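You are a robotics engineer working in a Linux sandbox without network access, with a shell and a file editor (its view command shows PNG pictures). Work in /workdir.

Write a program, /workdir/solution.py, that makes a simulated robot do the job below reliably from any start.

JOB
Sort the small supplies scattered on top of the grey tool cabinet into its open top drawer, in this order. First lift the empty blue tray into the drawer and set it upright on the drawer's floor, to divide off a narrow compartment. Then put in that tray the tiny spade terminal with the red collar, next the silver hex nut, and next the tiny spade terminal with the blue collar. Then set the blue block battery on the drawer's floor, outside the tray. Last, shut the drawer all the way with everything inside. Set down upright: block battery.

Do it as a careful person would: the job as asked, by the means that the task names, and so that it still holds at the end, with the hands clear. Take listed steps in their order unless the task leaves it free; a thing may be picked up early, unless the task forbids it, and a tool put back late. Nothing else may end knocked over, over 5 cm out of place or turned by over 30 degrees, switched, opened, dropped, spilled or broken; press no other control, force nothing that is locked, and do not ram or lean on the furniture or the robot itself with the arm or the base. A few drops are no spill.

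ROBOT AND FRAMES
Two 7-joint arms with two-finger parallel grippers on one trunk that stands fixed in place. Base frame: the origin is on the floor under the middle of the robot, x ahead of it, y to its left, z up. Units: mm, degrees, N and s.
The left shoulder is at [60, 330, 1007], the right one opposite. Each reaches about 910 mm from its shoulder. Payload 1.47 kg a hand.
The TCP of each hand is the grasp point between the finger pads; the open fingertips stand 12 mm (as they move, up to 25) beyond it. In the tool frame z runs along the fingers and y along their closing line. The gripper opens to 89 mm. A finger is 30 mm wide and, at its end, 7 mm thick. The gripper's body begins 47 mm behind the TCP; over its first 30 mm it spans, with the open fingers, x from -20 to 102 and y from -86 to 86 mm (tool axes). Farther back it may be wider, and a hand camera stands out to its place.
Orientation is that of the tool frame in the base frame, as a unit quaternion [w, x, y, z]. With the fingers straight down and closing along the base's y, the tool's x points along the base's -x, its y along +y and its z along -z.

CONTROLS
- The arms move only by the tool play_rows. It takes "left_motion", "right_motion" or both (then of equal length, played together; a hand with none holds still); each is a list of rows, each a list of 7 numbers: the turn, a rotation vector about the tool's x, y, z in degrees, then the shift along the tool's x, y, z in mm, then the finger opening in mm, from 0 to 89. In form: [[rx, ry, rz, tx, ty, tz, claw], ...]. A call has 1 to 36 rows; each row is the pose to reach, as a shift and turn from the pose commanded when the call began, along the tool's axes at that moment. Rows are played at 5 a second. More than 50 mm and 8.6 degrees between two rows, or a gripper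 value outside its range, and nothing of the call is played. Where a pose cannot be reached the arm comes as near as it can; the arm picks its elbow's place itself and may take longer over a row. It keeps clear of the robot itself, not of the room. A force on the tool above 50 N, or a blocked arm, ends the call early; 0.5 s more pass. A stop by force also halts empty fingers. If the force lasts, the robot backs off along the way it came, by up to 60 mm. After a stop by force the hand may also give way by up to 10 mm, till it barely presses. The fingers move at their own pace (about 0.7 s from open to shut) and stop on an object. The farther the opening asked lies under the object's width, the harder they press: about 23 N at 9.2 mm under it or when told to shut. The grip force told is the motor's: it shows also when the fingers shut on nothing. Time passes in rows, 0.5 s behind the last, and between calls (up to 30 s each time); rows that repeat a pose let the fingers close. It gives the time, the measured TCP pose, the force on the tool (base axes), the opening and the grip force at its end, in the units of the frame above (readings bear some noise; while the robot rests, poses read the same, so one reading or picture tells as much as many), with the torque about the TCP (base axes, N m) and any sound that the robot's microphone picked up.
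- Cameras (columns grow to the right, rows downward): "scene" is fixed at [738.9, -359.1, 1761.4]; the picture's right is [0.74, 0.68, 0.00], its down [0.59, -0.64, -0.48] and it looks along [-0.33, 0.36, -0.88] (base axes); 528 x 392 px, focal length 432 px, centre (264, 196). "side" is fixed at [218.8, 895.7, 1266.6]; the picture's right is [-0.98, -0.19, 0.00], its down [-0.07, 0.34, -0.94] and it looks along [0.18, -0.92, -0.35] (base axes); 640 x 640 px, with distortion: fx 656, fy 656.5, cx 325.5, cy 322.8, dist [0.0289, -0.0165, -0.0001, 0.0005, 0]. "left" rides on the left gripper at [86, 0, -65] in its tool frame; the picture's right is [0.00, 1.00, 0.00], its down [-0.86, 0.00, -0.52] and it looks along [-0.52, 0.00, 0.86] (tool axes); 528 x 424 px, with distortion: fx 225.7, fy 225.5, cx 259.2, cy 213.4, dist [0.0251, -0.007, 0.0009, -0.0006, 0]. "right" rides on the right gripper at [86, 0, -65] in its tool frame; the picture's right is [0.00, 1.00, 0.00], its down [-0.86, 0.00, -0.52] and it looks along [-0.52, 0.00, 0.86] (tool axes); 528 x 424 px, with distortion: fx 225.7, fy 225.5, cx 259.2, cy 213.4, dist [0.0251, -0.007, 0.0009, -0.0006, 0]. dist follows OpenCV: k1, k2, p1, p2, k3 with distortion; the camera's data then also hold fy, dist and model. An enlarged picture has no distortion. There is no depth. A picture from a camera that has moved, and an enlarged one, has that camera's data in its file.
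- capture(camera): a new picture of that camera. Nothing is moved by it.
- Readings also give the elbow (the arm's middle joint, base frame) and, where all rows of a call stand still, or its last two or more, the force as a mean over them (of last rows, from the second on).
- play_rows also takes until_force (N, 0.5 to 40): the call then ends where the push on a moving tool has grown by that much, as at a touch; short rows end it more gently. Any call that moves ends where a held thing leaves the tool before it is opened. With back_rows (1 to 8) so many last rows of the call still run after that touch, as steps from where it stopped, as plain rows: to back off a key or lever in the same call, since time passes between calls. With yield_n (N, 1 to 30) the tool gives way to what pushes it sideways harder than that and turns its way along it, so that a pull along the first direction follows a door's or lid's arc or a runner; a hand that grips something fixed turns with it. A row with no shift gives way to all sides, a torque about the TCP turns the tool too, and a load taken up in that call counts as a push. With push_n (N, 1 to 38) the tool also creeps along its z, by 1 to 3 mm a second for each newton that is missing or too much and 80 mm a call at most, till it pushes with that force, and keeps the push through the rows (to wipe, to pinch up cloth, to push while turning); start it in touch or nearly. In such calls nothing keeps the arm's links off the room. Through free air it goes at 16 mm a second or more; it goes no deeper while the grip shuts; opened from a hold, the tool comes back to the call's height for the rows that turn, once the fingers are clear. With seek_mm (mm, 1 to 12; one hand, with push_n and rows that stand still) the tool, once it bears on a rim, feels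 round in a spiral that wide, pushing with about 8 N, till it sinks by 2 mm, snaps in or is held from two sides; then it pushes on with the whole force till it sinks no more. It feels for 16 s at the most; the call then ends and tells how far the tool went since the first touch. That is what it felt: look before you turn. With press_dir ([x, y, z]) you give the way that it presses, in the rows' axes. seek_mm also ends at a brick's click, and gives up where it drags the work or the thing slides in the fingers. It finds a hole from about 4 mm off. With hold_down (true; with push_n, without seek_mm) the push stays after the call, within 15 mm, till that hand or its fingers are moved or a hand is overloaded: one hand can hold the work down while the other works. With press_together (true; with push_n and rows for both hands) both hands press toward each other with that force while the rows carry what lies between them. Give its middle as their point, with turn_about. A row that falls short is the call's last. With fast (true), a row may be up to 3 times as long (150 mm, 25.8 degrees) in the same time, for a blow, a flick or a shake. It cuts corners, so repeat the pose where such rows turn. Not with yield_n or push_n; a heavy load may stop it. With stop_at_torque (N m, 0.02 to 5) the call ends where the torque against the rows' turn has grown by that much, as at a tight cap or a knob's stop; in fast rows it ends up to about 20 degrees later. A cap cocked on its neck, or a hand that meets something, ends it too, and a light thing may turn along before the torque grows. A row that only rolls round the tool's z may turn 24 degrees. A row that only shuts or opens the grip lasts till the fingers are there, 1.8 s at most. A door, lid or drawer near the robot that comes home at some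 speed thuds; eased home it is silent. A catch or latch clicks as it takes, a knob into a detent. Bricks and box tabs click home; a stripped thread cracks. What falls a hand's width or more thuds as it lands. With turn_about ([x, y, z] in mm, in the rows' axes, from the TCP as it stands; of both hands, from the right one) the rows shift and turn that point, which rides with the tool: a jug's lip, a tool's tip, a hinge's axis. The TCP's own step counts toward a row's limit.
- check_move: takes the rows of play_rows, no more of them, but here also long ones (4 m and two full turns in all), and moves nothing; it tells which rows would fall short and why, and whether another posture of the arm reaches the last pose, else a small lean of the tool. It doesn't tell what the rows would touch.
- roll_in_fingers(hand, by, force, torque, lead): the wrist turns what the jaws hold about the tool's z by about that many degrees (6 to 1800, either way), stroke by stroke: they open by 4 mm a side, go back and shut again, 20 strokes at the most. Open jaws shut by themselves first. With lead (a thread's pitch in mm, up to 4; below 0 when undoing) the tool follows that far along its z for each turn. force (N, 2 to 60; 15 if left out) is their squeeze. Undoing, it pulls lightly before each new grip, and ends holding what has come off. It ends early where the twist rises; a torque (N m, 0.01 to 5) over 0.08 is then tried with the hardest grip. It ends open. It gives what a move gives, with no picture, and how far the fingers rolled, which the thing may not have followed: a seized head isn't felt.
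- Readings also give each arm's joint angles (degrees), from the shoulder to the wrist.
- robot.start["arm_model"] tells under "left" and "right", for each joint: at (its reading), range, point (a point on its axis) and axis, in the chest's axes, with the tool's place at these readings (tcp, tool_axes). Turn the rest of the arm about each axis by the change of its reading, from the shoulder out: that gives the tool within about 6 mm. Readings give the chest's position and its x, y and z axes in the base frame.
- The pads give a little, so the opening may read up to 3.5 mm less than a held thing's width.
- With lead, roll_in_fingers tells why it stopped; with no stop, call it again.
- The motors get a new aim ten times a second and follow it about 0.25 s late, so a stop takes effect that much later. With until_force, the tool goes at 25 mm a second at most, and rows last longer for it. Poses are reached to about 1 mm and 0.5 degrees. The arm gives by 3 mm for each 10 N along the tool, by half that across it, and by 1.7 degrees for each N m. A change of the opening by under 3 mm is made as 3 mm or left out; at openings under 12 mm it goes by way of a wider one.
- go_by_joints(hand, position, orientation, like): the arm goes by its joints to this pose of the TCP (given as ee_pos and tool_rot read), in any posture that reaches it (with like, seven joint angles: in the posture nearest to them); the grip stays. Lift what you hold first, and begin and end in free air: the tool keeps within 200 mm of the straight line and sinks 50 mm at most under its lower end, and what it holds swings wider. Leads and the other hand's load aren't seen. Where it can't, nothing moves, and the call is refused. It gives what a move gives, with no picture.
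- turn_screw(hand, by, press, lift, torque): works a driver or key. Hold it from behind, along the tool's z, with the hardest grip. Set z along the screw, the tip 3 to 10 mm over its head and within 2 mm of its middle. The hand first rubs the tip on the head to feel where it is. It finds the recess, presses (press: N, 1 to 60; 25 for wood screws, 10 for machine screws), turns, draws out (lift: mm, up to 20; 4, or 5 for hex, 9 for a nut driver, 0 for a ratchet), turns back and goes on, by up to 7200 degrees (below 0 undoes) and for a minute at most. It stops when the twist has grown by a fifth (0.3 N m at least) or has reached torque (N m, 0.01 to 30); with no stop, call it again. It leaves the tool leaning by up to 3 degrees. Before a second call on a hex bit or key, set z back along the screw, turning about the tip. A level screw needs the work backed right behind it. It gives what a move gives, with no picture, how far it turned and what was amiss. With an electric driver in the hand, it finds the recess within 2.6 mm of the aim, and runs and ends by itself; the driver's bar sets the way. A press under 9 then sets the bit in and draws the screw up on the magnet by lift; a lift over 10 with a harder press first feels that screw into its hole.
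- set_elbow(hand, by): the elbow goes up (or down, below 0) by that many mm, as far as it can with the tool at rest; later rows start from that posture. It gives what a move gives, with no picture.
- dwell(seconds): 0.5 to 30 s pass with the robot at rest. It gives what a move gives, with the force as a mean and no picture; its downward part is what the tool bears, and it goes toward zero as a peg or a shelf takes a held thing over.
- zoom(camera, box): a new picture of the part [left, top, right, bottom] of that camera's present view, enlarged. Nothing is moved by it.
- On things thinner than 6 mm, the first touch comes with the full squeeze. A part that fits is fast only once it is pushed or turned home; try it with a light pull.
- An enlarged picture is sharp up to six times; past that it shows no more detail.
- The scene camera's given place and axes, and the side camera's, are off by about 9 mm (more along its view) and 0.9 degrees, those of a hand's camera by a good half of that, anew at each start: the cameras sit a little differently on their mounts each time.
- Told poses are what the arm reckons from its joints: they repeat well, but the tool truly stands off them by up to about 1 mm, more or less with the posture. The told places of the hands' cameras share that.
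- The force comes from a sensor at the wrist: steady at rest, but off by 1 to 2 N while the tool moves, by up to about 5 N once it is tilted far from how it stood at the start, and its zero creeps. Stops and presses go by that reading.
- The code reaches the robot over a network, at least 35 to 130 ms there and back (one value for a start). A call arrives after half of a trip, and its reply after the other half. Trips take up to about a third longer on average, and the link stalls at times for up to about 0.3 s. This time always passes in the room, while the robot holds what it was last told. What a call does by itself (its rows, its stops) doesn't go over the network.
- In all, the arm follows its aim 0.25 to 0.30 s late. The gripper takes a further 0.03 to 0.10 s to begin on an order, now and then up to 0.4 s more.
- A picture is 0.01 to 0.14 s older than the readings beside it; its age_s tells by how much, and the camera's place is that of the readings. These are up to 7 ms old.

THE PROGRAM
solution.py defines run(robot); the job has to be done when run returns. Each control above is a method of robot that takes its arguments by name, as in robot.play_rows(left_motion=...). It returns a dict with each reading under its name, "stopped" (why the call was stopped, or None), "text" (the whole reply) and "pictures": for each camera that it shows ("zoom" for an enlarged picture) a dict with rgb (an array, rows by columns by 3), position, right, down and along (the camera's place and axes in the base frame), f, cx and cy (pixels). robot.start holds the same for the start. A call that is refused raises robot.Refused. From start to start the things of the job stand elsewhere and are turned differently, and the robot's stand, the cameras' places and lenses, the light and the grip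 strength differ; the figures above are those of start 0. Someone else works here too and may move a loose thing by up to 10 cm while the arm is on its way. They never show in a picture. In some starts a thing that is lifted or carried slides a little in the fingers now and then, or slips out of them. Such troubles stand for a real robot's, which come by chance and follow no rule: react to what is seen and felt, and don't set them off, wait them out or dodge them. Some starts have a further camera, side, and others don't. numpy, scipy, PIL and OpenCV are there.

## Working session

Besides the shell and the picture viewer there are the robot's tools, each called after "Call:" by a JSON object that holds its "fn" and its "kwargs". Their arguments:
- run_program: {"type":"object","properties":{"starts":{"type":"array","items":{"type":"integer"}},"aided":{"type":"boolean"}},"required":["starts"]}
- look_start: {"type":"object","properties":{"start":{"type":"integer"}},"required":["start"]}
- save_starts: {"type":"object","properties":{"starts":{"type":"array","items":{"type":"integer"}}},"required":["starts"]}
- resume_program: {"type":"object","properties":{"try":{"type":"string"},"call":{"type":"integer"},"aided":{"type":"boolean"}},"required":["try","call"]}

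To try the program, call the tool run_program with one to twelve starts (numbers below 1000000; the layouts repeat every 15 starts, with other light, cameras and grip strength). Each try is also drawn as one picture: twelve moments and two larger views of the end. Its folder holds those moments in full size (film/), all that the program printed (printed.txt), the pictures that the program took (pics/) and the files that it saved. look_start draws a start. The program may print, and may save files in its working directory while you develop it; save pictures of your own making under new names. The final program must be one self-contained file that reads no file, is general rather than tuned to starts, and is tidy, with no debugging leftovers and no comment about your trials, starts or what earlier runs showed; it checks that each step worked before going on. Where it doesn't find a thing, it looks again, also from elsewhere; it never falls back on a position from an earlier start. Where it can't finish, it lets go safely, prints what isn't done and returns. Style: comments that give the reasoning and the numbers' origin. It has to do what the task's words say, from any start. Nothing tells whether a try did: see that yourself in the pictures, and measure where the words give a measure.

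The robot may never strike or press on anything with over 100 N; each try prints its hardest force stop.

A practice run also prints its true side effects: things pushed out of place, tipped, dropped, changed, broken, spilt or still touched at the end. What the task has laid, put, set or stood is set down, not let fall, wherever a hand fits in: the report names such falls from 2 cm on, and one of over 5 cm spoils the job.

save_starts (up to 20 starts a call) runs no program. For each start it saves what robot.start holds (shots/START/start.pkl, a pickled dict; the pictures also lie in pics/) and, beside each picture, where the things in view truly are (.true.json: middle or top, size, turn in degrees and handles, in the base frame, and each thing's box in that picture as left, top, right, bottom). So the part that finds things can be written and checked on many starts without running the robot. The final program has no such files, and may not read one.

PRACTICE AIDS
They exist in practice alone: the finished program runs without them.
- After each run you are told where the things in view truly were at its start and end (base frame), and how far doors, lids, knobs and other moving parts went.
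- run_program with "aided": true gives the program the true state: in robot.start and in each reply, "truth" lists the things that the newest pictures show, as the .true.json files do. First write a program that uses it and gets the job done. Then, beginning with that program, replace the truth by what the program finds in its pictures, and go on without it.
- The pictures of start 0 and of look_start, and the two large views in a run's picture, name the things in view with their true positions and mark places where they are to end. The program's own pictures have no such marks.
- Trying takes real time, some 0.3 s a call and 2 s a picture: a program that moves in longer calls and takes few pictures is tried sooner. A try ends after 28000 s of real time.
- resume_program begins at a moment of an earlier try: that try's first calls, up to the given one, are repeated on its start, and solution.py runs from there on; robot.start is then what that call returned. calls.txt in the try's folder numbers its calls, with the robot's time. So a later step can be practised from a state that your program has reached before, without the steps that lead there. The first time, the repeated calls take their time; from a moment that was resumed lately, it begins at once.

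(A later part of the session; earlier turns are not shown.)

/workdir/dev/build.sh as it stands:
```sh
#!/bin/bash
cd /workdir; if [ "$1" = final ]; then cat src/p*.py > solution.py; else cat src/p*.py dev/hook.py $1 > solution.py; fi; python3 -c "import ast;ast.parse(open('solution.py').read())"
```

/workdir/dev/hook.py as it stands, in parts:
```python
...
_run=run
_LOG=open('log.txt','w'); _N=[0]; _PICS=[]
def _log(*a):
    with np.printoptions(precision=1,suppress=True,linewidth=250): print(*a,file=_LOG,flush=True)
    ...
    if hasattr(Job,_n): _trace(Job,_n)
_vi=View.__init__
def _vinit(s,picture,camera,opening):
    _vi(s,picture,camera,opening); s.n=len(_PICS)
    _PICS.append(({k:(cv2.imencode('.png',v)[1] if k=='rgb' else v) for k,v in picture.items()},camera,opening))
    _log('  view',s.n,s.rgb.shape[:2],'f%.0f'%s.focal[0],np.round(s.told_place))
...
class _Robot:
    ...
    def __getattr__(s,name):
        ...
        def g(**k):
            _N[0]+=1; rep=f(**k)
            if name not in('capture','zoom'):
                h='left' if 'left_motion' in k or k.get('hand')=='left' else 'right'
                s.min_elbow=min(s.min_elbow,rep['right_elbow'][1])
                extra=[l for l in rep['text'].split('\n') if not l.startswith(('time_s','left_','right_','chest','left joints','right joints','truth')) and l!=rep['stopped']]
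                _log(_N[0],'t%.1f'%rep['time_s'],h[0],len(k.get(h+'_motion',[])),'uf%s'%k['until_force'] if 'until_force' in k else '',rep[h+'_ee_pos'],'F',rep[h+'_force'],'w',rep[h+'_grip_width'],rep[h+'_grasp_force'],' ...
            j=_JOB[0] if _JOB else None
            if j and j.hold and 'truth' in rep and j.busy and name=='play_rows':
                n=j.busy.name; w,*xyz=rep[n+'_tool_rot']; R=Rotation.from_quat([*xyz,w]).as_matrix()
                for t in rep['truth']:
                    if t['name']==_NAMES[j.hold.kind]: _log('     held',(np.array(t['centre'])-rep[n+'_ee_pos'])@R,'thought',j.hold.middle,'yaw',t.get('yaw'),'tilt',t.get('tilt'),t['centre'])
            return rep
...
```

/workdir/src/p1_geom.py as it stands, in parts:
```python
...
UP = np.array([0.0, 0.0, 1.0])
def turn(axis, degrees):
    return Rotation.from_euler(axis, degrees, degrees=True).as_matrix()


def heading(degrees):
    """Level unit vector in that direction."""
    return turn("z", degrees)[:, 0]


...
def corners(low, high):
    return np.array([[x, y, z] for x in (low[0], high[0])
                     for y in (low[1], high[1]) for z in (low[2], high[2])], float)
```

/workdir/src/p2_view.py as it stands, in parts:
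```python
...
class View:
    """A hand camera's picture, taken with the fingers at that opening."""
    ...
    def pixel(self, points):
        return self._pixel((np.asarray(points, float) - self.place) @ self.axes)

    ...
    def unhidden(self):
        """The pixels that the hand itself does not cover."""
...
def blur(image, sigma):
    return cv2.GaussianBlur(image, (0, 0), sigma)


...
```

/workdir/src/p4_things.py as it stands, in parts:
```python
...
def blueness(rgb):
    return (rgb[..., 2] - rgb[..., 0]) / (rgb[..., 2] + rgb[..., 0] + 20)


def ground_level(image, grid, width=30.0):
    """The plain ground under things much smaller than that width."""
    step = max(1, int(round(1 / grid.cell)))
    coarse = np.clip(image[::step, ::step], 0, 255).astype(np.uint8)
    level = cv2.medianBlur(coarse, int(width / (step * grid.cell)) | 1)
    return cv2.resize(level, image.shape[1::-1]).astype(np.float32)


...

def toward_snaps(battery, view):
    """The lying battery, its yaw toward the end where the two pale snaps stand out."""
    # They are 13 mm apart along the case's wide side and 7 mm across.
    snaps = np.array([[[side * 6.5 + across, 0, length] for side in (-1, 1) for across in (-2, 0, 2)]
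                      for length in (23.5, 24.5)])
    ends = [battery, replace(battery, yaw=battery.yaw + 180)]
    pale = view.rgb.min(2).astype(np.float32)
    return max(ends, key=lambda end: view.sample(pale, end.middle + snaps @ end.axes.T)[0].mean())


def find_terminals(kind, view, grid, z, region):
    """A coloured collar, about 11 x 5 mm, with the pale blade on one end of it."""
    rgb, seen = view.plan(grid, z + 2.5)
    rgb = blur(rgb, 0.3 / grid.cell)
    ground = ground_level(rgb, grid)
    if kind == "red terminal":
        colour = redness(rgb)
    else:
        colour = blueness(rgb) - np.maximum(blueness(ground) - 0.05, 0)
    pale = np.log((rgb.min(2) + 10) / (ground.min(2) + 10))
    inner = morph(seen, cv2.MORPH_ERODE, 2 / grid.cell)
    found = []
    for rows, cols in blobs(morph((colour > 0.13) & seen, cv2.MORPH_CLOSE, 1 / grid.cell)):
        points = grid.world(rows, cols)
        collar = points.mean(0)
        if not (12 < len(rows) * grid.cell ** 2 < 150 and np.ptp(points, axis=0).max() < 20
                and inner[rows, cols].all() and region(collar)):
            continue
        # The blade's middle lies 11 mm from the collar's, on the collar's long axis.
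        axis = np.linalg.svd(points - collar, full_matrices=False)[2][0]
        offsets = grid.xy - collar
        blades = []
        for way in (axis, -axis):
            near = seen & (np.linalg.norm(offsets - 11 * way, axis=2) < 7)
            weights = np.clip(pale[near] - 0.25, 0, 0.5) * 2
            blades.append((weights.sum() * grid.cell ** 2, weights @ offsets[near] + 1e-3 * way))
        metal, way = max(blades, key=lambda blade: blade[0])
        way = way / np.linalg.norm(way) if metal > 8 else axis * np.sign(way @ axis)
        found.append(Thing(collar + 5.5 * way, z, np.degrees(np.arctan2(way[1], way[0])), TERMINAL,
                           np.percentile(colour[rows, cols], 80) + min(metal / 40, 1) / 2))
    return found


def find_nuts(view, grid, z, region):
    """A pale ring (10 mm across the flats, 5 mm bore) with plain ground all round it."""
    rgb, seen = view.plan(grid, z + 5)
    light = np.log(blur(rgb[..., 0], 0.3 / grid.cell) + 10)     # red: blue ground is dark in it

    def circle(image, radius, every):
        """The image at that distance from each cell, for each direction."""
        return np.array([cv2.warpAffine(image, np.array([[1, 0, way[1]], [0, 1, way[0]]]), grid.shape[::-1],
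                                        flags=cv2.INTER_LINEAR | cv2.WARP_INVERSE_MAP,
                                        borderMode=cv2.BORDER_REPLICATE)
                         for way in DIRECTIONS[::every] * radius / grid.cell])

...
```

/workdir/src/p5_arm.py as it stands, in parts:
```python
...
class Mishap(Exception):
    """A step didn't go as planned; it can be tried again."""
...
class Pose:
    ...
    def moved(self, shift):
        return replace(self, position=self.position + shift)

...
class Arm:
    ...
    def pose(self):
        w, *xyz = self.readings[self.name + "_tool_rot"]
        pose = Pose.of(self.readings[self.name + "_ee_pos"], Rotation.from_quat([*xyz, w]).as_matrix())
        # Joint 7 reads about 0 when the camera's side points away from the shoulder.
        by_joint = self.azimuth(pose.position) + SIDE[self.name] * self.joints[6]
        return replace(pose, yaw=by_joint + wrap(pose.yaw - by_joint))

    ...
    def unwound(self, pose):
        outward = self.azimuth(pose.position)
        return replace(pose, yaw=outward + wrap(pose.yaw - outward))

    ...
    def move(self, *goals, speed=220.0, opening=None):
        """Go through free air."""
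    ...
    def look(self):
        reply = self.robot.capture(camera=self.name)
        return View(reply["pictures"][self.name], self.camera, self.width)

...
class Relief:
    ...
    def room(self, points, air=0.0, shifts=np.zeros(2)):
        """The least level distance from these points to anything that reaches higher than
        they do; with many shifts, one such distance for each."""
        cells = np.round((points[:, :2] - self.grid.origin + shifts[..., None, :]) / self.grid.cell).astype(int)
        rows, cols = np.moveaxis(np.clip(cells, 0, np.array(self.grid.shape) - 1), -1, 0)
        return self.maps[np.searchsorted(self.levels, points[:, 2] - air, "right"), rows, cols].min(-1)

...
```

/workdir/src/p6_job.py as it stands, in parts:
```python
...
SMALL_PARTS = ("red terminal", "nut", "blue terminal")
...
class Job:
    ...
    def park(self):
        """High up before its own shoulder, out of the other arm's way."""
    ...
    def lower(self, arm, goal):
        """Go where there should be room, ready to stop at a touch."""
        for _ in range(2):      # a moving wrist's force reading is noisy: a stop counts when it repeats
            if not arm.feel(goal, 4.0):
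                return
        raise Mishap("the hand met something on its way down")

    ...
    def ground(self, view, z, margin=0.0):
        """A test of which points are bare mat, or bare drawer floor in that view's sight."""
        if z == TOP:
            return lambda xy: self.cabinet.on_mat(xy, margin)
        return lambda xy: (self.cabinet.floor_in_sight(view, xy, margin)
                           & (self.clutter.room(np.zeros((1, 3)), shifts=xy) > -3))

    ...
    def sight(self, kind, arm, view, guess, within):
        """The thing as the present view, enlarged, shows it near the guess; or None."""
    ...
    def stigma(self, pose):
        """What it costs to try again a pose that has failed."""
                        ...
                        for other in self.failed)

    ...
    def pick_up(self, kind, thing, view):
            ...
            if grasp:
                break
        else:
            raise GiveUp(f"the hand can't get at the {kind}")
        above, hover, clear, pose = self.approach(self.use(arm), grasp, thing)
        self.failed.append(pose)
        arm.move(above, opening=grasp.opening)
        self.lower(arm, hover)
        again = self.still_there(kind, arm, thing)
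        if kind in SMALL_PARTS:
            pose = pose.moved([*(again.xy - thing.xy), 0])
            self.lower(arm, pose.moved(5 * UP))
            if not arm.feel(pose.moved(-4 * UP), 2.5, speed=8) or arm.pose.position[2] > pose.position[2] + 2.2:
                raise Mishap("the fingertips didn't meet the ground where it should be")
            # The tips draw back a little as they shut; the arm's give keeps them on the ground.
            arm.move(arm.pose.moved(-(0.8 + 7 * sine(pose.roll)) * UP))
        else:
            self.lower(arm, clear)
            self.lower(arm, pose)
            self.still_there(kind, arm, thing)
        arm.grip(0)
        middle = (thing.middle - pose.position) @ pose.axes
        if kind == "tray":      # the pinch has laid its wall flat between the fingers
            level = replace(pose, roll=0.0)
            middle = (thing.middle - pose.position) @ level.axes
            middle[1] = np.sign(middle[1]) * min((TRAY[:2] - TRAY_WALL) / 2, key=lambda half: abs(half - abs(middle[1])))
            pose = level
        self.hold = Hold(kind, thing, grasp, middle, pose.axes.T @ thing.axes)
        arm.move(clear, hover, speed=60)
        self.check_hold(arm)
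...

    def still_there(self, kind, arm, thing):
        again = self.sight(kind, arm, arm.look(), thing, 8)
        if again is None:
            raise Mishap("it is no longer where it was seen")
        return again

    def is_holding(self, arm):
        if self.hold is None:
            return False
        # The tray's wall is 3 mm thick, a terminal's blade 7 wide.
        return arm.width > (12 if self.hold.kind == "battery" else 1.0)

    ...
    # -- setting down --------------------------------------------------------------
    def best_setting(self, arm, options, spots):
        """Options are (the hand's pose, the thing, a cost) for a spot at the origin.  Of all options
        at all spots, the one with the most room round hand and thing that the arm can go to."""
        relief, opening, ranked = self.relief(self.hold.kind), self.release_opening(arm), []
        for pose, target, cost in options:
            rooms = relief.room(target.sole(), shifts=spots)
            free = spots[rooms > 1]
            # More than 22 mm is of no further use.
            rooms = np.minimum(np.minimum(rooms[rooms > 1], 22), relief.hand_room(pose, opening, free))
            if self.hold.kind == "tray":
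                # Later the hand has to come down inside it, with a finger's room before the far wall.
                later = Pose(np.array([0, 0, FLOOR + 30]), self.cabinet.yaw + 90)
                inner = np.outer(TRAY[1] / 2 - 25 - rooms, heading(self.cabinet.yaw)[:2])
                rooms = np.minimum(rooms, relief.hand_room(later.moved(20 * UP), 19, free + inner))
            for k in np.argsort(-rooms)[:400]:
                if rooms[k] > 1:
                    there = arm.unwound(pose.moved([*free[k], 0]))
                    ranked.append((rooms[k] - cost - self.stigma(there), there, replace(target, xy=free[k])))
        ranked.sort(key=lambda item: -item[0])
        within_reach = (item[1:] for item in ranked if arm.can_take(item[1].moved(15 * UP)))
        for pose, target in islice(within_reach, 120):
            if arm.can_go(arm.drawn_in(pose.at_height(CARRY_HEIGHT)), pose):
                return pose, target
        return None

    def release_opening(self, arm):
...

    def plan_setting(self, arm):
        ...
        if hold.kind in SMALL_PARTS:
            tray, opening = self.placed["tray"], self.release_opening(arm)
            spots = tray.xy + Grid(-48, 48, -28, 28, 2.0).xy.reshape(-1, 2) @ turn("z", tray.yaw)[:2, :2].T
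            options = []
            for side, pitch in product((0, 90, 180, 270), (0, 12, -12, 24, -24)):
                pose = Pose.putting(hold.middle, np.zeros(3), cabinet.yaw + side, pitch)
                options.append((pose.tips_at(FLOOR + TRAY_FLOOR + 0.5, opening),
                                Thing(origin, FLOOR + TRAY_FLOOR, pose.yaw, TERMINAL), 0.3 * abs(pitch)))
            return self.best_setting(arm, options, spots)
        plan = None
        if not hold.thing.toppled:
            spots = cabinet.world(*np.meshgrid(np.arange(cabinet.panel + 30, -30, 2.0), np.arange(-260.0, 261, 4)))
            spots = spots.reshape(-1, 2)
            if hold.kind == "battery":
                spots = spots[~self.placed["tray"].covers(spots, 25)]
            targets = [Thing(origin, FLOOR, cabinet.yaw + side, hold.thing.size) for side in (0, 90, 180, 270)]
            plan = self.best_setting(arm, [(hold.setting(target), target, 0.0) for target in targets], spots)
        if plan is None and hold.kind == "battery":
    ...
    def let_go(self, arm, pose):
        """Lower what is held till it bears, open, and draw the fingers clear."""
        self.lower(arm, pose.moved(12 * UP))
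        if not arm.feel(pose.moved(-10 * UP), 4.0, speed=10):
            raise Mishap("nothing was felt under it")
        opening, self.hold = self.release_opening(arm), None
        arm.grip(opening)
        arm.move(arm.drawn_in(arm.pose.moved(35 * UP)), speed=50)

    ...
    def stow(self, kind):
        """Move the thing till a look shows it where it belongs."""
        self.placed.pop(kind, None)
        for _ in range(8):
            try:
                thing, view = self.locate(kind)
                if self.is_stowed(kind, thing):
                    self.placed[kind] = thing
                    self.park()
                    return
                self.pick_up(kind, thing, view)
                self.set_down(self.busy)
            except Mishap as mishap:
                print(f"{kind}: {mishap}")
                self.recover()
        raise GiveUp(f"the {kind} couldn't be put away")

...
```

View /workdir/dev/v.png

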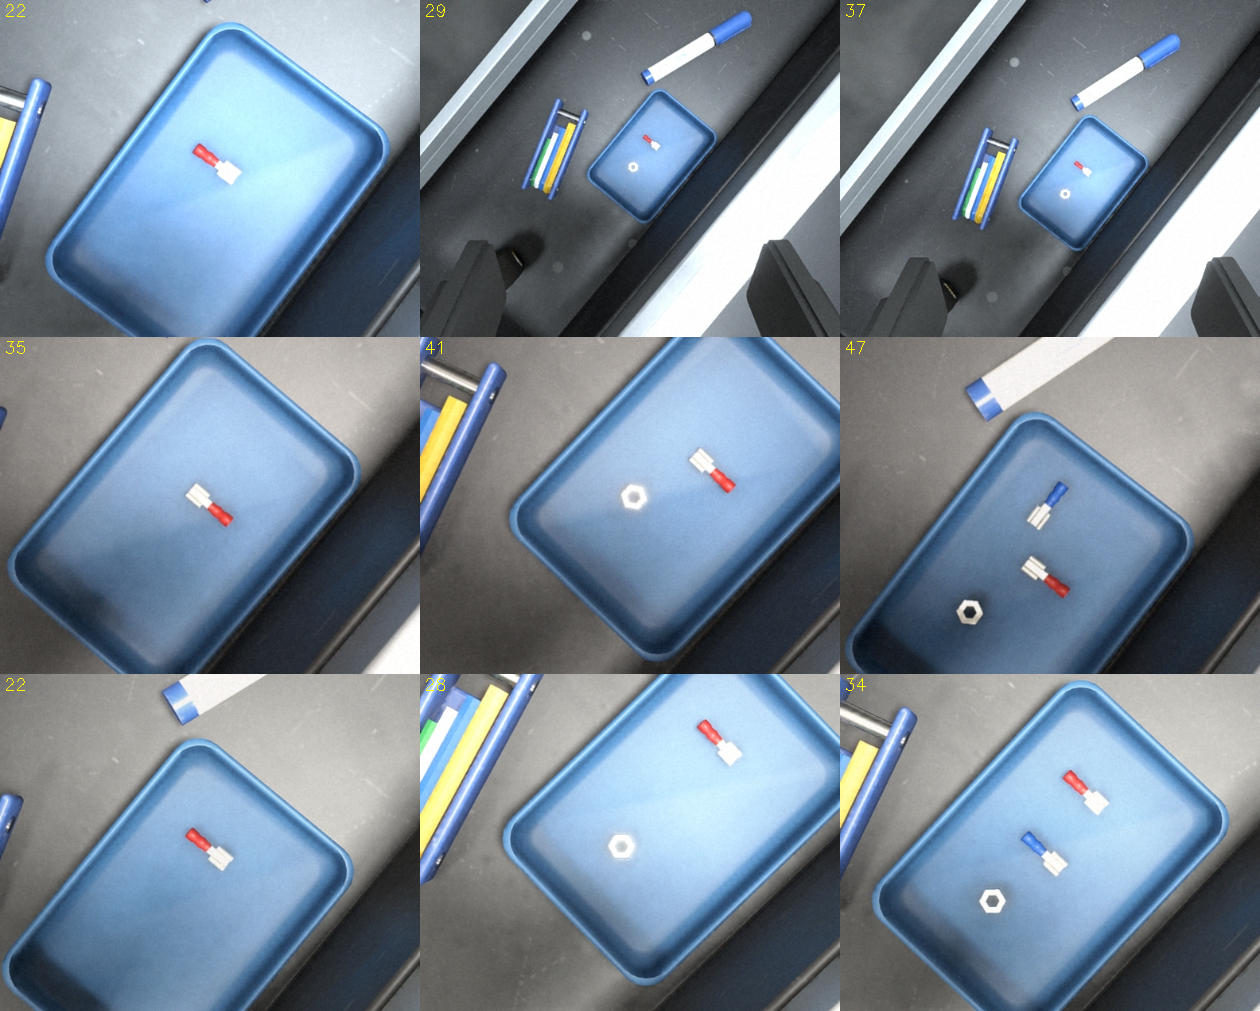

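```bash
cd /workdir && python3 - <<'EOF'
p='src/p4_things.py'; s=open(p).read()
s=s.replace('''def ground_level(''','''def lightness(level):
    """Steps in this count alike in shade and in glare, where the camera squeezes them together."""
    return np.log((level + 10) / (290 - np.minimum(level, 260)))


def ground_level(''')
s=s.replace("pale = np.log((rgb.min(2) + 10) / (ground.min(2) + 10))","pale = lightness(rgb.min(2)) - lightness(ground.min(2))")
s=s.replace("weights = np.clip(pale[near] - 0.25, 0, 0.5) * 2","weights = np.clip((pale[near] - 0.35) / 0.7, 0, 1)")
s=s.replace("light = np.log(blur(rgb[..., 0], 0.3 / grid.cell) + 10)     # red","light = lightness(blur(rgb[..., 0], 0.3 / grid.cell))   # red")
s=s.replace('''def toward_snaps(''','''def overlap(view, thing):
    """How well the picture's blue matches that box, from 0 to 1.  It works with little of it in sight."""
    def shape(margin):
        half = thing.size / 2 + margin
        mask = np.zeros(view.rgb.shape[:2], np.uint8)
        outline = view.pixel(thing.middle + corners(-half, half) @ turn("z", thing.yaw).T)
        return cv2.fillConvexPoly(mask, cv2.convexHull(outline.astype(np.int32)), 1) & view.unhidden() > 0

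    blue = (blueness(view.rgb * view.camera.gains) > 0.1) & shape(np.array([8, 8, 0]))
    return (blue & shape(0)).sum() / max((blue | shape(0)).sum(), 1)


def toward_snaps(''')
open(p,'w').write(s)

p='src/p6_job.py'; s=open(p).read()
s=s.replace('''            self.lower(arm, pose)
            self.still_there(kind, arm, thing)
''','''            self.lower(arm, pose)
            if overlap(arm.look(), thing) < 0.6:
                raise Mishap("it is no longer between the fingers")
''')
s=s.replace('''        again = self.still_there(kind, arm, thing)
''','''        again = self.sight(kind, arm, arm.look(), thing, 8)
        if again is None:
            raise Mishap("it is no longer where it was seen")
''')
a=s.index('    def still_there'); b=s.index('    def is_holding')
s=s[:a]+s[b:]
s=s.replace('''        opening, self.hold = self.release_opening(arm), None
''','''        if self.hold.kind in SMALL_PARTS:       # fingertips that bear on the tray would drag it as they open
            arm.move(arm.pose.moved(1.5 * UP))
        opening, self.hold = self.release_opening(arm), None
''')
s=s.replace('''    def best_setting(self, arm, options, spots):
        """Options are (the hand's pose, the thing, a cost) for a spot at the origin.  Of all options
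        at all spots, the one with the most room round hand and thing that the arm can go to."""''',
'''    def best_setting(self, arm, options, spots, aim=None):
        """Options are (the hand's pose, the thing, a cost) for a spot at the origin.  Of all options at
        all spots, the one with the most room round hand and thing, near the aim, that the arm can go to."""''')
s=s.replace('''            for k in np.argsort(-rooms)[:400]:
                if rooms[k] > 1:
                    there = arm.unwound(pose.moved([*free[k], 0]))
                    ranked.append((rooms[k] - cost - self.stigma(there), there, replace(target, xy=free[k])))''',
'''            merits = rooms - cost - (0 if aim is None else 0.3 * np.linalg.norm(free - aim, axis=1))
            for k in np.argsort(-merits)[:400]:
                if rooms[k] > 1:
                    there = arm.unwound(pose.moved([*free[k], 0]))
                    ranked.append((merits[k] - self.stigma(there), there, replace(target, xy=free[k])))''')
s=s.replace('''            return self.best_setting(arm, options, spots)
''','''            # In a row, a finger's width apart, so that the last one still finds room.
            slot = tray.xy + 32 * (SMALL_PARTS.index(hold.kind) - 1) * heading(tray.yaw)[:2]
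            return self.best_setting(arm, options, spots, slot)
''')
s=s.replace('''                    self.placed[kind] = thing
                    self.park()''','''                    self.placed[kind] = thing
                    if kind in SMALL_PARTS:     # the fingers may have nudged the tray
                        self.placed["tray"] = self.sight("tray", self.busy, view, self.placed["tray"], 15) or self.placed["tray"]
                    self.park()''')
open(p,'w').write(s)

p='dev/hook.py'; s=open(p).read()
s=s.replace("_PICS.append(({k:(cv2.imencode('.png',v)[1] if k=='rgb' else v) for k,v in picture.items()},camera,opening))","_PICS.append(({**{k:(cv2.imencode('.png',v)[1] if k=='rgb' else v) for k,v in picture.items()},'truth':_TRUTH[0],'hold':_JOB[0].hold and _JOB[0].hold.kind},camera,opening))")
s=s.replace("_N[0]+=1; rep=f(**k)","_N[0]+=1; rep=f(**k); _TRUTH[0]=rep.get('truth')")
s=s.replace("_N=[0]; _PICS=[]","_N=[0]; _PICS=[]; _TRUTH=[None]")
s=s.replace("_vi=View.__init__","_ov=overlap\ndef overlap(*a):\n    r=_ov(*a); _log('  overlap %.2f'%r); return r\n_vi=View.__init__")
open(p,'w').write(s)
EOF
dev/build.sh
cat > dev/sumry.py <<'EOF'
# compact per-run summary from logs
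import sys,re,glob,numpy as np
for d in sys.argv[1:]:
    L=open(d+'/log.txt').read().split('\n'); print('==',d.split('/')[-1],[l[:22] for l in L if l.startswith('END')])
    prev=None
    for i,l in enumerate(L):
        if l.startswith('     held'):
            m=re.match(r'\s+held \[(.*?)\] thought \[(.*?)\] yaw (\S+) tilt (\S+) (.*)',l); a=np.array(m[1].split(),float); b=np.array(m[2].split(),float); t=float(m[4])
            if prev is not None and prev[1]==m[2] and (np.linalg.norm(a-prev[0])>2.2 or abs(t-prev[2])>3): print('   slide',L[i-1][:44],'|',prev[0],'->',a,'tilt',prev[2],'->',t,m[5])
            prev=(a,m[2],t)
        elif l.startswith('  !') and not l.startswith('  ! locate [zz'): print('  ',L[i-1][:70] if not L[i-1].startswith('     held') else L[i-2][:70],'\n     ',l.strip()[:130])
        elif 'overlap' in l and float(l.split()[1])<0.8: print('  ',l)
        elif 'heard' in l and 'click' not in l: print('  ',l[:50],l[l.index('heard'):][:60])
EOF
```

```text
(no output)
```

Call:
{"fn": "run_program", "kwargs": {"starts": [16,17,18,21,22,23,24,25,26,27,28,29], "aided": true}}

```text
start 16: the program ran to its end; ended at 461 s after 217 calls; force stops 0; side effects: none; picture: runs/010_start16/film.png
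truly, at the start (base frame, mm): small parts tray middle [618.0, 32.0, 971.0], turned -98.0 degrees; top tool cabinet drawer inside top [431.0, 60.0, 799.0], turned -90.0 degrees; red spade terminal middle [462.0, -7.0, 962.0], turned 81.0 degrees; hex nut middle [505.0, -49.0, 962.0], turned -5.0 degrees; blue spade terminal middle [539.0, -14.0, 962.0], turned -109.0 degrees; block battery middle [449.0, 148.0, 984.0], turned -143.0 degrees; top tool cabinet drawer middle [331.0, 60.0, 841.0], slid to 200.0 (shut 0.0, open 375.0)
truly, at the end (base frame, mm): small parts tray middle [285.0, 53.0, 810.0], turned 90.0 degrees; top tool cabinet drawer inside top [431.0, 60.0, 799.0], turned -90.0 degrees; red spade terminal middle [292.0, 21.0, 805.0], turned 0.0 degrees; hex nut middle [291.0, 51.0, 805.0], turned -38.0 degrees; blue spade terminal middle [386.0, 12.0, 801.0], turned 15.0 degrees; block battery middle [449.0, 148.0, 984.0], turned -143.0 degrees; top tool cabinet drawer middle [331.0, 60.0, 841.0], slid to 200.0 (shut 0.0, open 375.0); alcohol bottle cap middle [600.0, 560.0, 968.0], turned -110.0 degrees; kitchen scale tare button middle [626.0, 231.0, 979.0], slid to -0.0 (shut 0.0, open 2.0); kitchen scale middle [710.0, 289.0, 969.0], turned -88.0 degrees
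truly, parts that move: top tool cabinet drawer slides from 0 (shut) to 375 (open) mm: 200 at the start, 200 to 200 on the way, 200 at the end; kitchen scale tare button slides from 0 (shut) to 2 (open) mm: -0 at the start, -0 to -0 on the way, -0 at the end; second tool cabinet drawer slides from 0 (shut) to 375 (open) mm: 0 at the start, 0 to 0 on the way, 0 at the end; third tool cabinet drawer slides from 0 (shut) to 375 (open) mm: 0 at the start, 0 to 0 on the way, 0 at the end
blue terminal: stopped in row 12 (right hand): the held thing left the tool; the commanded pose is now the measured one
blue terminal: it is no longer where it was seen
blue terminal: it is no longer where it was seen
blue terminal: it is no longer where it was seen
blue terminal: it is no longer where it was seen
blue terminal: it is no longer where it was seen
blue terminal: it is no longer where it was seen
blue terminal: it is no longer where it was seen
Not done: the blue terminal couldn't be put away

start 17: the program ran to its end; ended at 355 s after 168 calls; force stops 0; side effects: none; picture: runs/010_start17/film.png
truly, at the start (base frame, mm): small parts tray middle [603.0, 150.0, 971.0], turned -2.0 degrees; top tool cabinet drawer inside top [431.0, 60.0, 799.0], turned -90.0 degrees; red spade terminal middle [501.0, 142.0, 962.0], turned 45.0 degrees; hex nut middle [553.0, 16.0, 962.0], turned 140.0 degrees; blue spade terminal middle [461.0, -87.0, 962.0], turned -80.0 degrees; block battery middle [502.0, -201.0, 984.0], turned 42.0 degrees; top tool cabinet drawer middle [331.0, 60.0, 841.0], slid to 200.0 (shut 0.0, open 375.0); kitchen scale tare button middle [626.0, 256.0, 979.0], slid to -0.0 (shut 0.0, open 2.0); tape measure middle [334.0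, 273.0, 832.0], turned -105.0 degrees; hex key set middle [370.0, 115.0, 813.0], turned -72.0 degrees; marker pen middle [321.0, -73.0, 808.0], turned -109.0 degrees
truly, at the end (base frame, mm): small parts tray middle [489.0, 54.0, 810.0], turned 90.0 degrees; red spade terminal middle [493.0, 87.0, 805.0], turned 0.0 degrees; hex nut middle [494.0, 55.0, 805.0], turned -177.0 degrees; blue spade terminal middle [495.0, 23.0, 805.0], turned -180.0 degrees; block battery middle [522.0, 204.0, 823.0], turned -180.0 degrees; top tool cabinet drawer middle [531.0, 60.0, 841.0], slid to -0.0 (shut 0.0, open 375.0); kitchen scale tare button middle [626.0, 256.0, 979.0], slid to -0.0 (shut 0.0, open 2.0); kitchen scale middle [710.0, 314.0, 969.0], turned -88.0 degrees
truly, parts that move: top tool cabinet drawer slides from 0 (shut) to 375 (open) mm: 200 at the start, -0 to 200 on the way, -0 at the end; kitchen scale tare button slides from 0 (shut) to 2 (open) mm: -0 at the start, -0 to -0 on the way, -0 at the end; second tool cabinet drawer slides from 0 (shut) to 375 (open) mm: 0 at the start, 0 to 0 on the way, 0 at the end; third tool cabinet drawer slides from 0 (shut) to 375 (open) mm: 0 at the start, 0 to 0 on the way, 0 at the end

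start 18: the program ran to its end; ended at 360 s after 168 calls; force stops 0; side effects: none; picture: runs/010_start18/film.png
truly, at the start (base frame, mm): small parts tray middle [637.0, -48.0, 971.0], turned 13.0 degrees; top tool cabinet drawer inside top [431.0, 60.0, 799.0], turned -90.0 degrees; red spade terminal middle [511.0, 45.0, 962.0], turned -27.0 degrees; hex nut middle [527.0, 155.0, 962.0], turned 27.0 degrees; blue spade terminal middle [595.0, -146.0, 962.0], turned 2.0 degrees; block battery middle [468.0, 18.0, 984.0], turned -16.0 degrees; top tool cabinet drawer middle [331.0, 60.0, 841.0], slid to 200.0 (shut 0.0, open 375.0); kitchen scale tare button middle [626.0, 121.0, 979.0], slid to -0.0 (shut 0.0, open 2.0); tape measure middle [334.0, 273.0, 832.0], turned -105.0 degrees; hex key set middle [370.0, 115.0, 813.0], turned -72.0 degrees; kitchen scale middle [710.0, 179.0, 969.0], turned -88.0 degrees
truly, at the end (base frame, mm): small parts tray middle [485.0, 57.0, 810.0], turned 90.0 degrees; red spade terminal middle [491.0, 26.0, 805.0], turned 0.0 degrees; hex nut middle [493.0, 58.0, 805.0], turned 47.0 degrees; block battery middle [516.0, 199.0, 823.0], turned 90.0 degrees; top tool cabinet drawer middle [531.0, 60.0, 841.0], slid to -0.0 (shut 0.0, open 375.0); alcohol bottle cap middle [600.0, 560.0, 968.0], turned -110.0 degrees
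truly, parts that move: top tool cabinet drawer slides from 0 (shut) to 375 (open) mm: 200 at the start, -0 to 200 on the way, -0 at the end; kitchen scale tare button slides from 0 (shut) to 2 (open) mm: -0 at the start, -0 to -0 on the way, -0 at the end; second tool cabinet drawer slides from 0 (shut) to 375 (open) mm: 0 at the start, 0 to 0 on the way, 0 at the end; third tool cabinet drawer slides from 0 (shut) to 375 (open) mm: 0 at the start, 0 to 0 on the way, 0 at the end

start 21: the program ran to its end; ended at 336 s after 165 calls; force stops 0; side effects: none; picture: runs/010_start21/film.png
truly, at the start (base frame, mm): small parts tray middle [679.0, 7.0, 971.0], turned 13.0 degrees; top tool cabinet drawer inside top [431.0, 60.0, 799.0], turned -90.0 degrees; red spade terminal middle [653.0, 122.0, 962.0], turned -78.0 degrees; hex nut middle [469.0, 342.0, 962.0], turned -37.0 degrees; blue spade terminal middle [481.0, 194.0, 962.0], turned 115.0 degrees; block battery middle [564.0, -181.0, 984.0], turned 32.0 degrees; top tool cabinet drawer middle [331.0, 60.0, 841.0], slid to 200.0 (shut 0.0, open 375.0); marker pen middle [321.0, -73.0, 808.0], turned -109.0 degrees; flat screwdriver middle [533.0, -53.0, 814.0], turned -70.0 degrees; kitchen scale tare button middle [626.0, 241.0, 979.0], slid to -0.0 (shut 0.0, open 2.0); hex key set middle [370.0, 115.0, 813.0], turned -72.0 degrees; tape measure middle [334.0, 273.0, 832.0], turned -105.0 degrees
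truly, at the end (base frame, mm): small parts tray middle [483.0, 45.0, 810.0], turned -90.0 degrees; red spade terminal middle [494.0, 79.0, 805.0], turned 1.0 degrees; hex nut middle [494.0, 37.0, 805.0], turned -41.0 degrees; blue spade terminal middle [466.0, 71.0, 805.0], turned -173.0 degrees; block battery middle [524.0, 201.0, 823.0], turned -180.0 degrees; top tool cabinet drawer middle [531.0, 60.0, 841.0], slid to -0.0 (shut 0.0, open 375.0); kitchen scale tare button middle [626.0, 241.0, 979.0], slid to -0.0 (shut 0.0, open 2.0); kitchen scale middle [710.0, 299.0, 969.0], turned -88.0 degrees
truly, parts that move: top tool cabinet drawer slides from 0 (shut) to 375 (open) mm: 200 at the start, -0 to 200 on the way, -0 at the end; kitchen scale tare button slides from 0 (shut) to 2 (open) mm: -0 at the start, -0 to -0 on the way, -0 at the end; second tool cabinet drawer slides from 0 (shut) to 375 (open) mm: 0 at the start, 0 to 0 on the way, 0 at the end; third tool cabinet drawer slides from 0 (shut) to 375 (open) mm: 0 at the start, 0 to 0 on the way, 0 at the end

start 22: the program ran to its end; ended at 366 s after 168 calls; force stops 0; side effects: none; picture: runs/010_start22/film.png
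truly, at the start (base frame, mm): small parts tray middle [675.0, -165.0, 971.0], turned -131.0 degrees; top tool cabinet drawer inside top [431.0, 10.0, 799.0], turned -90.0 degrees; red spade terminal middle [527.0, 228.0, 962.0], turned -110.0 degrees; hex nut middle [553.0, 160.0, 962.0], turned -82.0 degrees; block battery middle [474.0, -217.0, 984.0], turned 83.0 degrees; top tool cabinet drawer middle [331.0, 10.0, 841.0], slid to 200.0 (shut 0.0, open 375.0); kitchen scale tare button middle [626.0, 15.0, 979.0], slid to -0.0 (shut 0.0, open 2.0); tape measure middle [334.0, 223.0, 832.0], turned -105.0 degrees
truly, at the end (base frame, mm): small parts tray middle [484.0, 11.0, 810.0], turned 90.0 degrees; red spade terminal middle [493.0, -25.0, 805.0], turned 179.0 degrees; hex nut middle [492.0, 10.0, 805.0], turned -60.0 degrees; block battery middle [522.0, 153.0, 823.0], turned 180.0 degrees; top tool cabinet drawer middle [531.0, 10.0, 841.0], slid to -0.0 (shut 0.0, open 375.0); alcohol bottle cap middle [600.0, 510.0, 968.0], turned -110.0 degrees; alcohol bottle middle [600.0, 510.0, 916.0], turned -110.0 degrees
truly, parts that move: top tool cabinet drawer slides from 0 (shut) to 375 (open) mm: 200 at the start, -0 to 200 on the way, -0 at the end; kitchen scale tare button slides from 0 (shut) to 2 (open) mm: -0 at the start, -0 to -0 on the way, -0 at the end; second tool cabinet drawer slides from 0 (shut) to 375 (open) mm: 0 at the start, 0 to 0 on the way, 0 at the end; third tool cabinet drawer slides from 0 (shut) to 375 (open) mm: 0 at the start, 0 to 0 on the way, 0 at the end

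start 23: the program ran to its end; ended at 385 s after 188 calls; force stops 0; side effects: none; picture: runs/010_start23/film.png
truly, at the start (base frame, mm): small parts tray middle [712.0, -65.0, 971.0], turned -67.0 degrees; top tool cabinet drawer inside top [431.0, 60.0, 799.0], turned -90.0 degrees; red spade terminal middle [517.0, 358.0, 962.0], turned 25.0 degrees; hex nut middle [440.0, 69.0, 962.0], turned -26.0 degrees; blue spade terminal middle [562.0, 12.0, 962.0], turned 80.0 degrees; block battery middle [539.0, -220.0, 984.0], turned -176.0 degrees; top tool cabinet drawer middle [331.0, 60.0, 841.0], slid to 200.0 (shut 0.0, open 375.0); kitchen scale tare button middle [655.0, 202.0, 979.0], slid to -0.0 (shut 0.0, open 2.0); tape measure middle [334.0, 273.0, 832.0], turned -105.0 degrees; hex key set middle [370.0, 115.0, 813.0], turned -72.0 degrees
truly, at the end (base frame, mm): small parts tray middle [484.0, 50.0, 810.0], turned 90.0 degrees; red spade terminal middle [501.0, 16.0, 805.0], turned -89.0 degrees; hex nut middle [490.0, 50.0, 805.0], turned -23.0 degrees; blue spade terminal middle [495.0, 80.0, 805.0], turned -179.0 degrees; block battery middle [521.0, 195.0, 823.0], turned -90.0 degrees; top tool cabinet drawer middle [531.0, 60.0, 841.0], slid to -0.0 (shut 0.0, open 375.0); kitchen scale tare button middle [655.0, 202.0, 979.0], slid to -0.0 (shut 0.0, open 2.0)
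truly, parts that move: top tool cabinet drawer slides from 0 (shut) to 375 (open) mm: 200 at the start, -0 to 200 on the way, -0 at the end; kitchen scale tare button slides from 0 (shut) to 2 (open) mm: -0 at the start, -0 to -0 on the way, -0 at the end; second tool cabinet drawer slides from 0 (shut) to 375 (open) mm: 0 at the start, 0 to 0 on the way, 0 at the end; third tool cabinet drawer slides from 0 (shut) to 375 (open) mm: 0 at the start, 0 to 0 on the way, 0 at the end
blue terminal: the fingertips didn't meet the ground where it should be
blue terminal: the fingertips didn't meet the ground where it should be

start 24: the program ran to its end; ended at 351 s after 165 calls; force stops 0; side effects: none; picture: runs/010_start24/film.png
truly, at the start (base frame, mm): small parts tray middle [594.0, 68.0, 971.0], turned 141.0 degrees; top tool cabinet drawer inside top [431.0, 60.0, 799.0], turned -90.0 degrees; red spade terminal middle [444.0, 318.0, 962.0], turned -107.0 degrees; hex nut middle [646.0, 168.0, 962.0], turned -32.0 degrees; blue spade terminal middle [539.0, -80.0, 962.0], turned 96.0 degrees; block battery middle [483.0, 42.0, 984.0], turned 127.0 degrees; top tool cabinet drawer middle [331.0, 60.0, 841.0], slid to 200.0 (shut 0.0, open 375.0); kitchen scale tare button middle [626.0, 236.0, 979.0], slid to -0.0 (shut 0.0, open 2.0); tape measure middle [334.0, 273.0, 832.0], turned -105.0 degrees; hex key set middle [370.0, 115.0, 813.0], turned -72.0 degrees
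truly, at the end (base frame, mm): small parts tray middle [484.0, 62.0, 810.0], turned -90.0 degrees; red spade terminal middle [480.0, 26.0, 805.0], turned -178.0 degrees; hex nut middle [495.0, 63.0, 805.0], turned 60.0 degrees; block battery middle [519.0, 203.0, 823.0], turned -90.0 degrees; top tool cabinet drawer middle [531.0, 60.0, 841.0], slid to -0.0 (shut 0.0, open 375.0); kitchen scale tare button middle [626.0, 236.0, 979.0], slid to -0.0 (shut 0.0, open 2.0); kitchen scale middle [710.0, 294.0, 969.0], turned -88.0 degrees
truly, parts that move: top tool cabinet drawer slides from 0 (shut) to 375 (open) mm: 200 at the start, -0 to 200 on the way, -0 at the end; kitchen scale tare button slides from 0 (shut) to 2 (open) mm: -0 at the start, -0 to -0 on the way, -0 at the end; second tool cabinet drawer slides from 0 (shut) to 375 (open) mm: 0 at the start, 0 to 0 on the way, 0 at the end; third tool cabinet drawer slides from 0 (shut) to 375 (open) mm: 0 at the start, 0 to 0 on the way, 0 at the end

start 25: the program ran to its end; ended at 350 s after 170 calls; force stops 0; side effects: none; picture: runs/010_start25/film.png
truly, at the start (base frame, mm): small parts tray middle [620.0, -35.0, 971.0], turned 20.0 degrees; top tool cabinet drawer inside top [431.0, 60.0, 799.0], turned -90.0 degrees; red spade terminal middle [447.0, -46.0, 962.0], turned 25.0 degrees; hex nut middle [440.0, 164.0, 962.0], turned 170.0 degrees; blue spade terminal middle [443.0, -86.0, 962.0], turned -125.0 degrees; block battery middle [711.0, -241.0, 984.0], turned 95.0 degrees; top tool cabinet drawer middle [331.0, 60.0, 841.0], slid to 200.0 (shut 0.0, open 375.0); kitchen scale tare button middle [626.0, 74.0, 979.0], slid to -0.0 (shut 0.0, open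 2.0); marker pen middle [321.0, -73.0, 808.0], turned -109.0 degrees; tape measure middle [334.0, 273.0, 832.0], turned -105.0 degrees; flat screwdriver middle [533.0, -53.0, 814.0], turned -70.0 degrees
truly, at the end (base frame, mm): small parts tray middle [481.0, 48.0, 810.0], turned 90.0 degrees; red spade terminal middle [491.0, 16.0, 805.0], turned 0.0 degrees; hex nut middle [493.0, 47.0, 805.0], turned 180.0 degrees; blue spade terminal middle [469.0, 76.0, 805.0], turned 178.0 degrees; block battery middle [519.0, 204.0, 823.0], turned 90.0 degrees; top tool cabinet drawer middle [531.0, 60.0, 841.0], slid to -0.0 (shut 0.0, open 375.0)
truly, parts that move: top tool cabinet drawer slides from 0 (shut) to 375 (open) mm: 200 at the start, -0 to 200 on the way, -0 at the end; kitchen scale tare button slides from 0 (shut) to 2 (open) mm: -0 at the start, -0 to -0 on the way, -0 at the end; second tool cabinet drawer slides from 0 (shut) to 375 (open) mm: 0 at the start, 0 to 0 on the way, 0 at the end; third tool cabinet drawer slides from 0 (shut) to 375 (open) mm: 0 at the start, 0 to 0 on the way, 0 at the end

start 26: the program ran to its end; ended at 334 s after 164 calls; force stops 0; side effects: none; picture: runs/010_start26/film.png
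truly, at the start (base frame, mm): small parts tray middle [543.0, 71.0, 971.0], turned 153.0 degrees; top tool cabinet drawer inside top [431.0, 60.0, 799.0], turned -90.0 degrees; red spade terminal middle [551.0, 213.0, 962.0], turned 61.0 degrees; hex nut middle [640.0, 195.0, 962.0], turned 165.0 degrees; blue spade terminal middle [671.0, 183.0, 962.0], turned 101.0 degrees; block battery middle [549.0, 173.0, 984.0], turned 9.0 degrees; top tool cabinet drawer middle [331.0, 60.0, 841.0], slid to 200.0 (shut 0.0, open 375.0); tape measure middle [334.0, 273.0, 832.0], turned -105.0 degrees; marker pen middle [321.0, -73.0, 808.0], turned -109.0 degrees; kitchen scale tare button middle [626.0, 256.0, 979.0], slid to -0.0 (shut 0.0, open 2.0); hex key set middle [370.0, 115.0, 813.0], turned -72.0 degrees
truly, at the end (base frame, mm): small parts tray middle [486.0, 49.0, 810.0], turned 90.0 degrees; red spade terminal middle [495.0, 13.0, 805.0], turned -179.0 degrees; hex nut middle [494.0, 43.0, 805.0], turned -101.0 degrees; blue spade terminal middle [495.0, 80.0, 805.0], turned -180.0 degrees; block battery middle [515.0, 198.0, 823.0], turned 90.0 degrees; top tool cabinet drawer middle [531.0, 60.0, 841.0], slid to -0.0 (shut 0.0, open 375.0); kitchen scale tare button middle [626.0, 256.0, 979.0], slid to -0.0 (shut 0.0, open 2.0); alcohol bottle cap middle [600.0, 560.0, 968.0], turned -110.0 degrees; kitchen scale middle [710.0, 314.0, 969.0], turned -88.0 degrees
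truly, parts that move: top tool cabinet drawer slides from 0 (shut) to 375 (open) mm: 200 at the start, -0 to 200 on the way, -0 at the end; kitchen scale tare button slides from 0 (shut) to 2 (open) mm: -0 at the start, -0 to -0 on the way, -0 at the end; second tool cabinet drawer slides from 0 (shut) to 375 (open) mm: 0 at the start, 0 to 0 on the way, 0 at the end; third tool cabinet drawer slides from 0 (shut) to 375 (open) mm: 0 at the start, 0 to 0 on the way, 0 at the end

start 27: the program ran to its end; ended at 366 s after 171 calls; force stops 0; side effects: none; picture: runs/010_start27/film.png
truly, at the start (base frame, mm): small parts tray middle [543.0, -39.0, 971.0], turned 102.0 degrees; top tool cabinet drawer inside top [431.0, 60.0, 799.0], turned -90.0 degrees; red spade terminal middle [590.0, 339.0, 962.0], turned -64.0 degrees; hex nut middle [507.0, -168.0, 962.0], turned 165.0 degrees; blue spade terminal middle [432.0, -150.0, 962.0], turned -6.0 degrees; block battery middle [683.0, -40.0, 984.0], turned -114.0 degrees; top tool cabinet drawer middle [331.0, 60.0, 841.0], slid to 200.0 (shut 0.0, open 375.0); marker pen middle [321.0, -73.0, 808.0], turned -109.0 degrees
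truly, at the end (base frame, mm): small parts tray middle [488.0, 52.0, 810.0], turned -90.0 degrees; red spade terminal middle [496.0, 84.0, 805.0], turned -2.0 degrees; hex nut middle [493.0, 51.0, 805.0], turned 150.0 degrees; block battery middle [527.0, 204.0, 823.0], turned -90.0 degrees; top tool cabinet drawer middle [531.0, 60.0, 841.0], slid to -0.0 (shut 0.0, open 375.0)
truly, parts that move: top tool cabinet drawer slides from 0 (shut) to 375 (open) mm: 200 at the start, -0 to 200 on the way, -0 at the end; kitchen scale tare button slides from 0 (shut) to 2 (open) mm: -0 at the start, -0 to -0 on the way, -0 at the end; second tool cabinet drawer slides from 0 (shut) to 375 (open) mm: 0 at the start, 0 to 0 on the way, 0 at the end; third tool cabinet drawer slides from 0 (shut) to 375 (open) mm: 0 at the start, 0 to 0 on the way, 0 at the end

start 28: the program ran to its end; ended at 370 s after 184 calls; force stops 0; side effects: none; picture: runs/010_start28/film.png
truly, at the start (base frame, mm): small parts tray middle [608.0, -186.0, 971.0], turned 95.0 degrees; top tool cabinet drawer inside top [431.0, 60.0, 799.0], turned -90.0 degrees; red spade terminal middle [677.0, -13.0, 962.0], turned 24.0 degrees; hex nut middle [447.0, -76.0, 962.0], turned 84.0 degrees; blue spade terminal middle [526.0, 120.0, 962.0], turned -133.0 degrees; block battery middle [723.0, -111.0, 984.0], turned 73.0 degrees; top tool cabinet drawer middle [331.0, 60.0, 841.0], slid to 200.0 (shut 0.0, open 375.0)
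truly, at the end (base frame, mm): small parts tray middle [483.0, 46.0, 810.0], turned -90.0 degrees; red spade terminal middle [498.0, 17.0, 805.0], turned -1.0 degrees; hex nut middle [491.0, 47.0, 805.0], turned 60.0 degrees; blue spade terminal middle [489.0, 75.0, 805.0], turned -178.0 degrees; block battery middle [509.0, 205.0, 823.0], turned 90.0 degrees; top tool cabinet drawer middle [531.0, 60.0, 841.0], slid to -0.0 (shut 0.0, open 375.0)
truly, parts that move: top tool cabinet drawer slides from 0 (shut) to 375 (open) mm: 200 at the start, -0 to 200 on the way, -0 at the end; kitchen scale tare button slides from 0 (shut) to 2 (open) mm: -0 at the start, -0 to -0 on the way, -0 at the end; second tool cabinet drawer slides from 0 (shut) to 375 (open) mm: 0 at the start, 0 to 0 on the way, 0 at the end
tray: it is no longer where it was seen

start 29: the program ran to its end; ended at 359 s after 167 calls; force stops 0; side effects: none; picture: runs/010_start29/film.png
truly, at the start (base frame, mm): small parts tray middle [701.0, -169.0, 971.0], turned 26.0 degrees; top tool cabinet drawer inside top [431.0, 10.0, 799.0], turned -90.0 degrees; red spade terminal middle [639.0, -50.0, 962.0], turned -76.0 degrees; hex nut middle [518.0, 122.0, 962.0], turned -100.0 degrees; blue spade terminal middle [588.0, 60.0, 962.0], turned 174.0 degrees; block battery middle [758.0, -34.0, 984.0], turned 171.0 degrees; top tool cabinet drawer middle [331.0, 10.0, 841.0], slid to 200.0 (shut 0.0, open 375.0); kitchen scale tare button middle [657.0, 152.0, 979.0], slid to -0.0 (shut 0.0, open 2.0); tape measure middle [334.0, 223.0, 832.0], turned -105.0 degrees; marker pen middle [321.0, -123.0, 808.0], turned -109.0 degrees; hex key set middle [370.0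, 65.0, 813.0], turned -72.0 degrees
truly, at the end (base frame, mm): small parts tray middle [492.0, 0.0, 810.0], turned -90.0 degrees; red spade terminal middle [494.0, -30.0, 805.0], turned 178.0 degrees; hex nut middle [495.0, 2.0, 805.0], turned -60.0 degrees; blue spade terminal middle [497.0, 34.0, 805.0], turned -180.0 degrees; block battery middle [520.0, -242.0, 823.0], turned 90.0 degrees; top tool cabinet drawer middle [531.0, 10.0, 841.0], slid to -0.0 (shut 0.0, open 375.0); alcohol bottle middle [600.0, 510.0, 916.0], turned -110.0 degrees
truly, parts that move: top tool cabinet drawer slides from 0 (shut) to 375 (open) mm: 200 at the start, -0 to 200 on the way, -0 at the end; kitchen scale tare button slides from 0 (shut) to 2 (open) mm: -0 at the start, -0 to -0 on the way, -0 at the end; second tool cabinet drawer slides from 0 (shut) to 375 (open) mm: 0 at the start, 0 to 0 on the way, 0 at the end; third tool cabinet drawer slides from 0 (shut) to 375 (open) mm: 0 at the start, 0 to 0 on the way, 0 at the end
```

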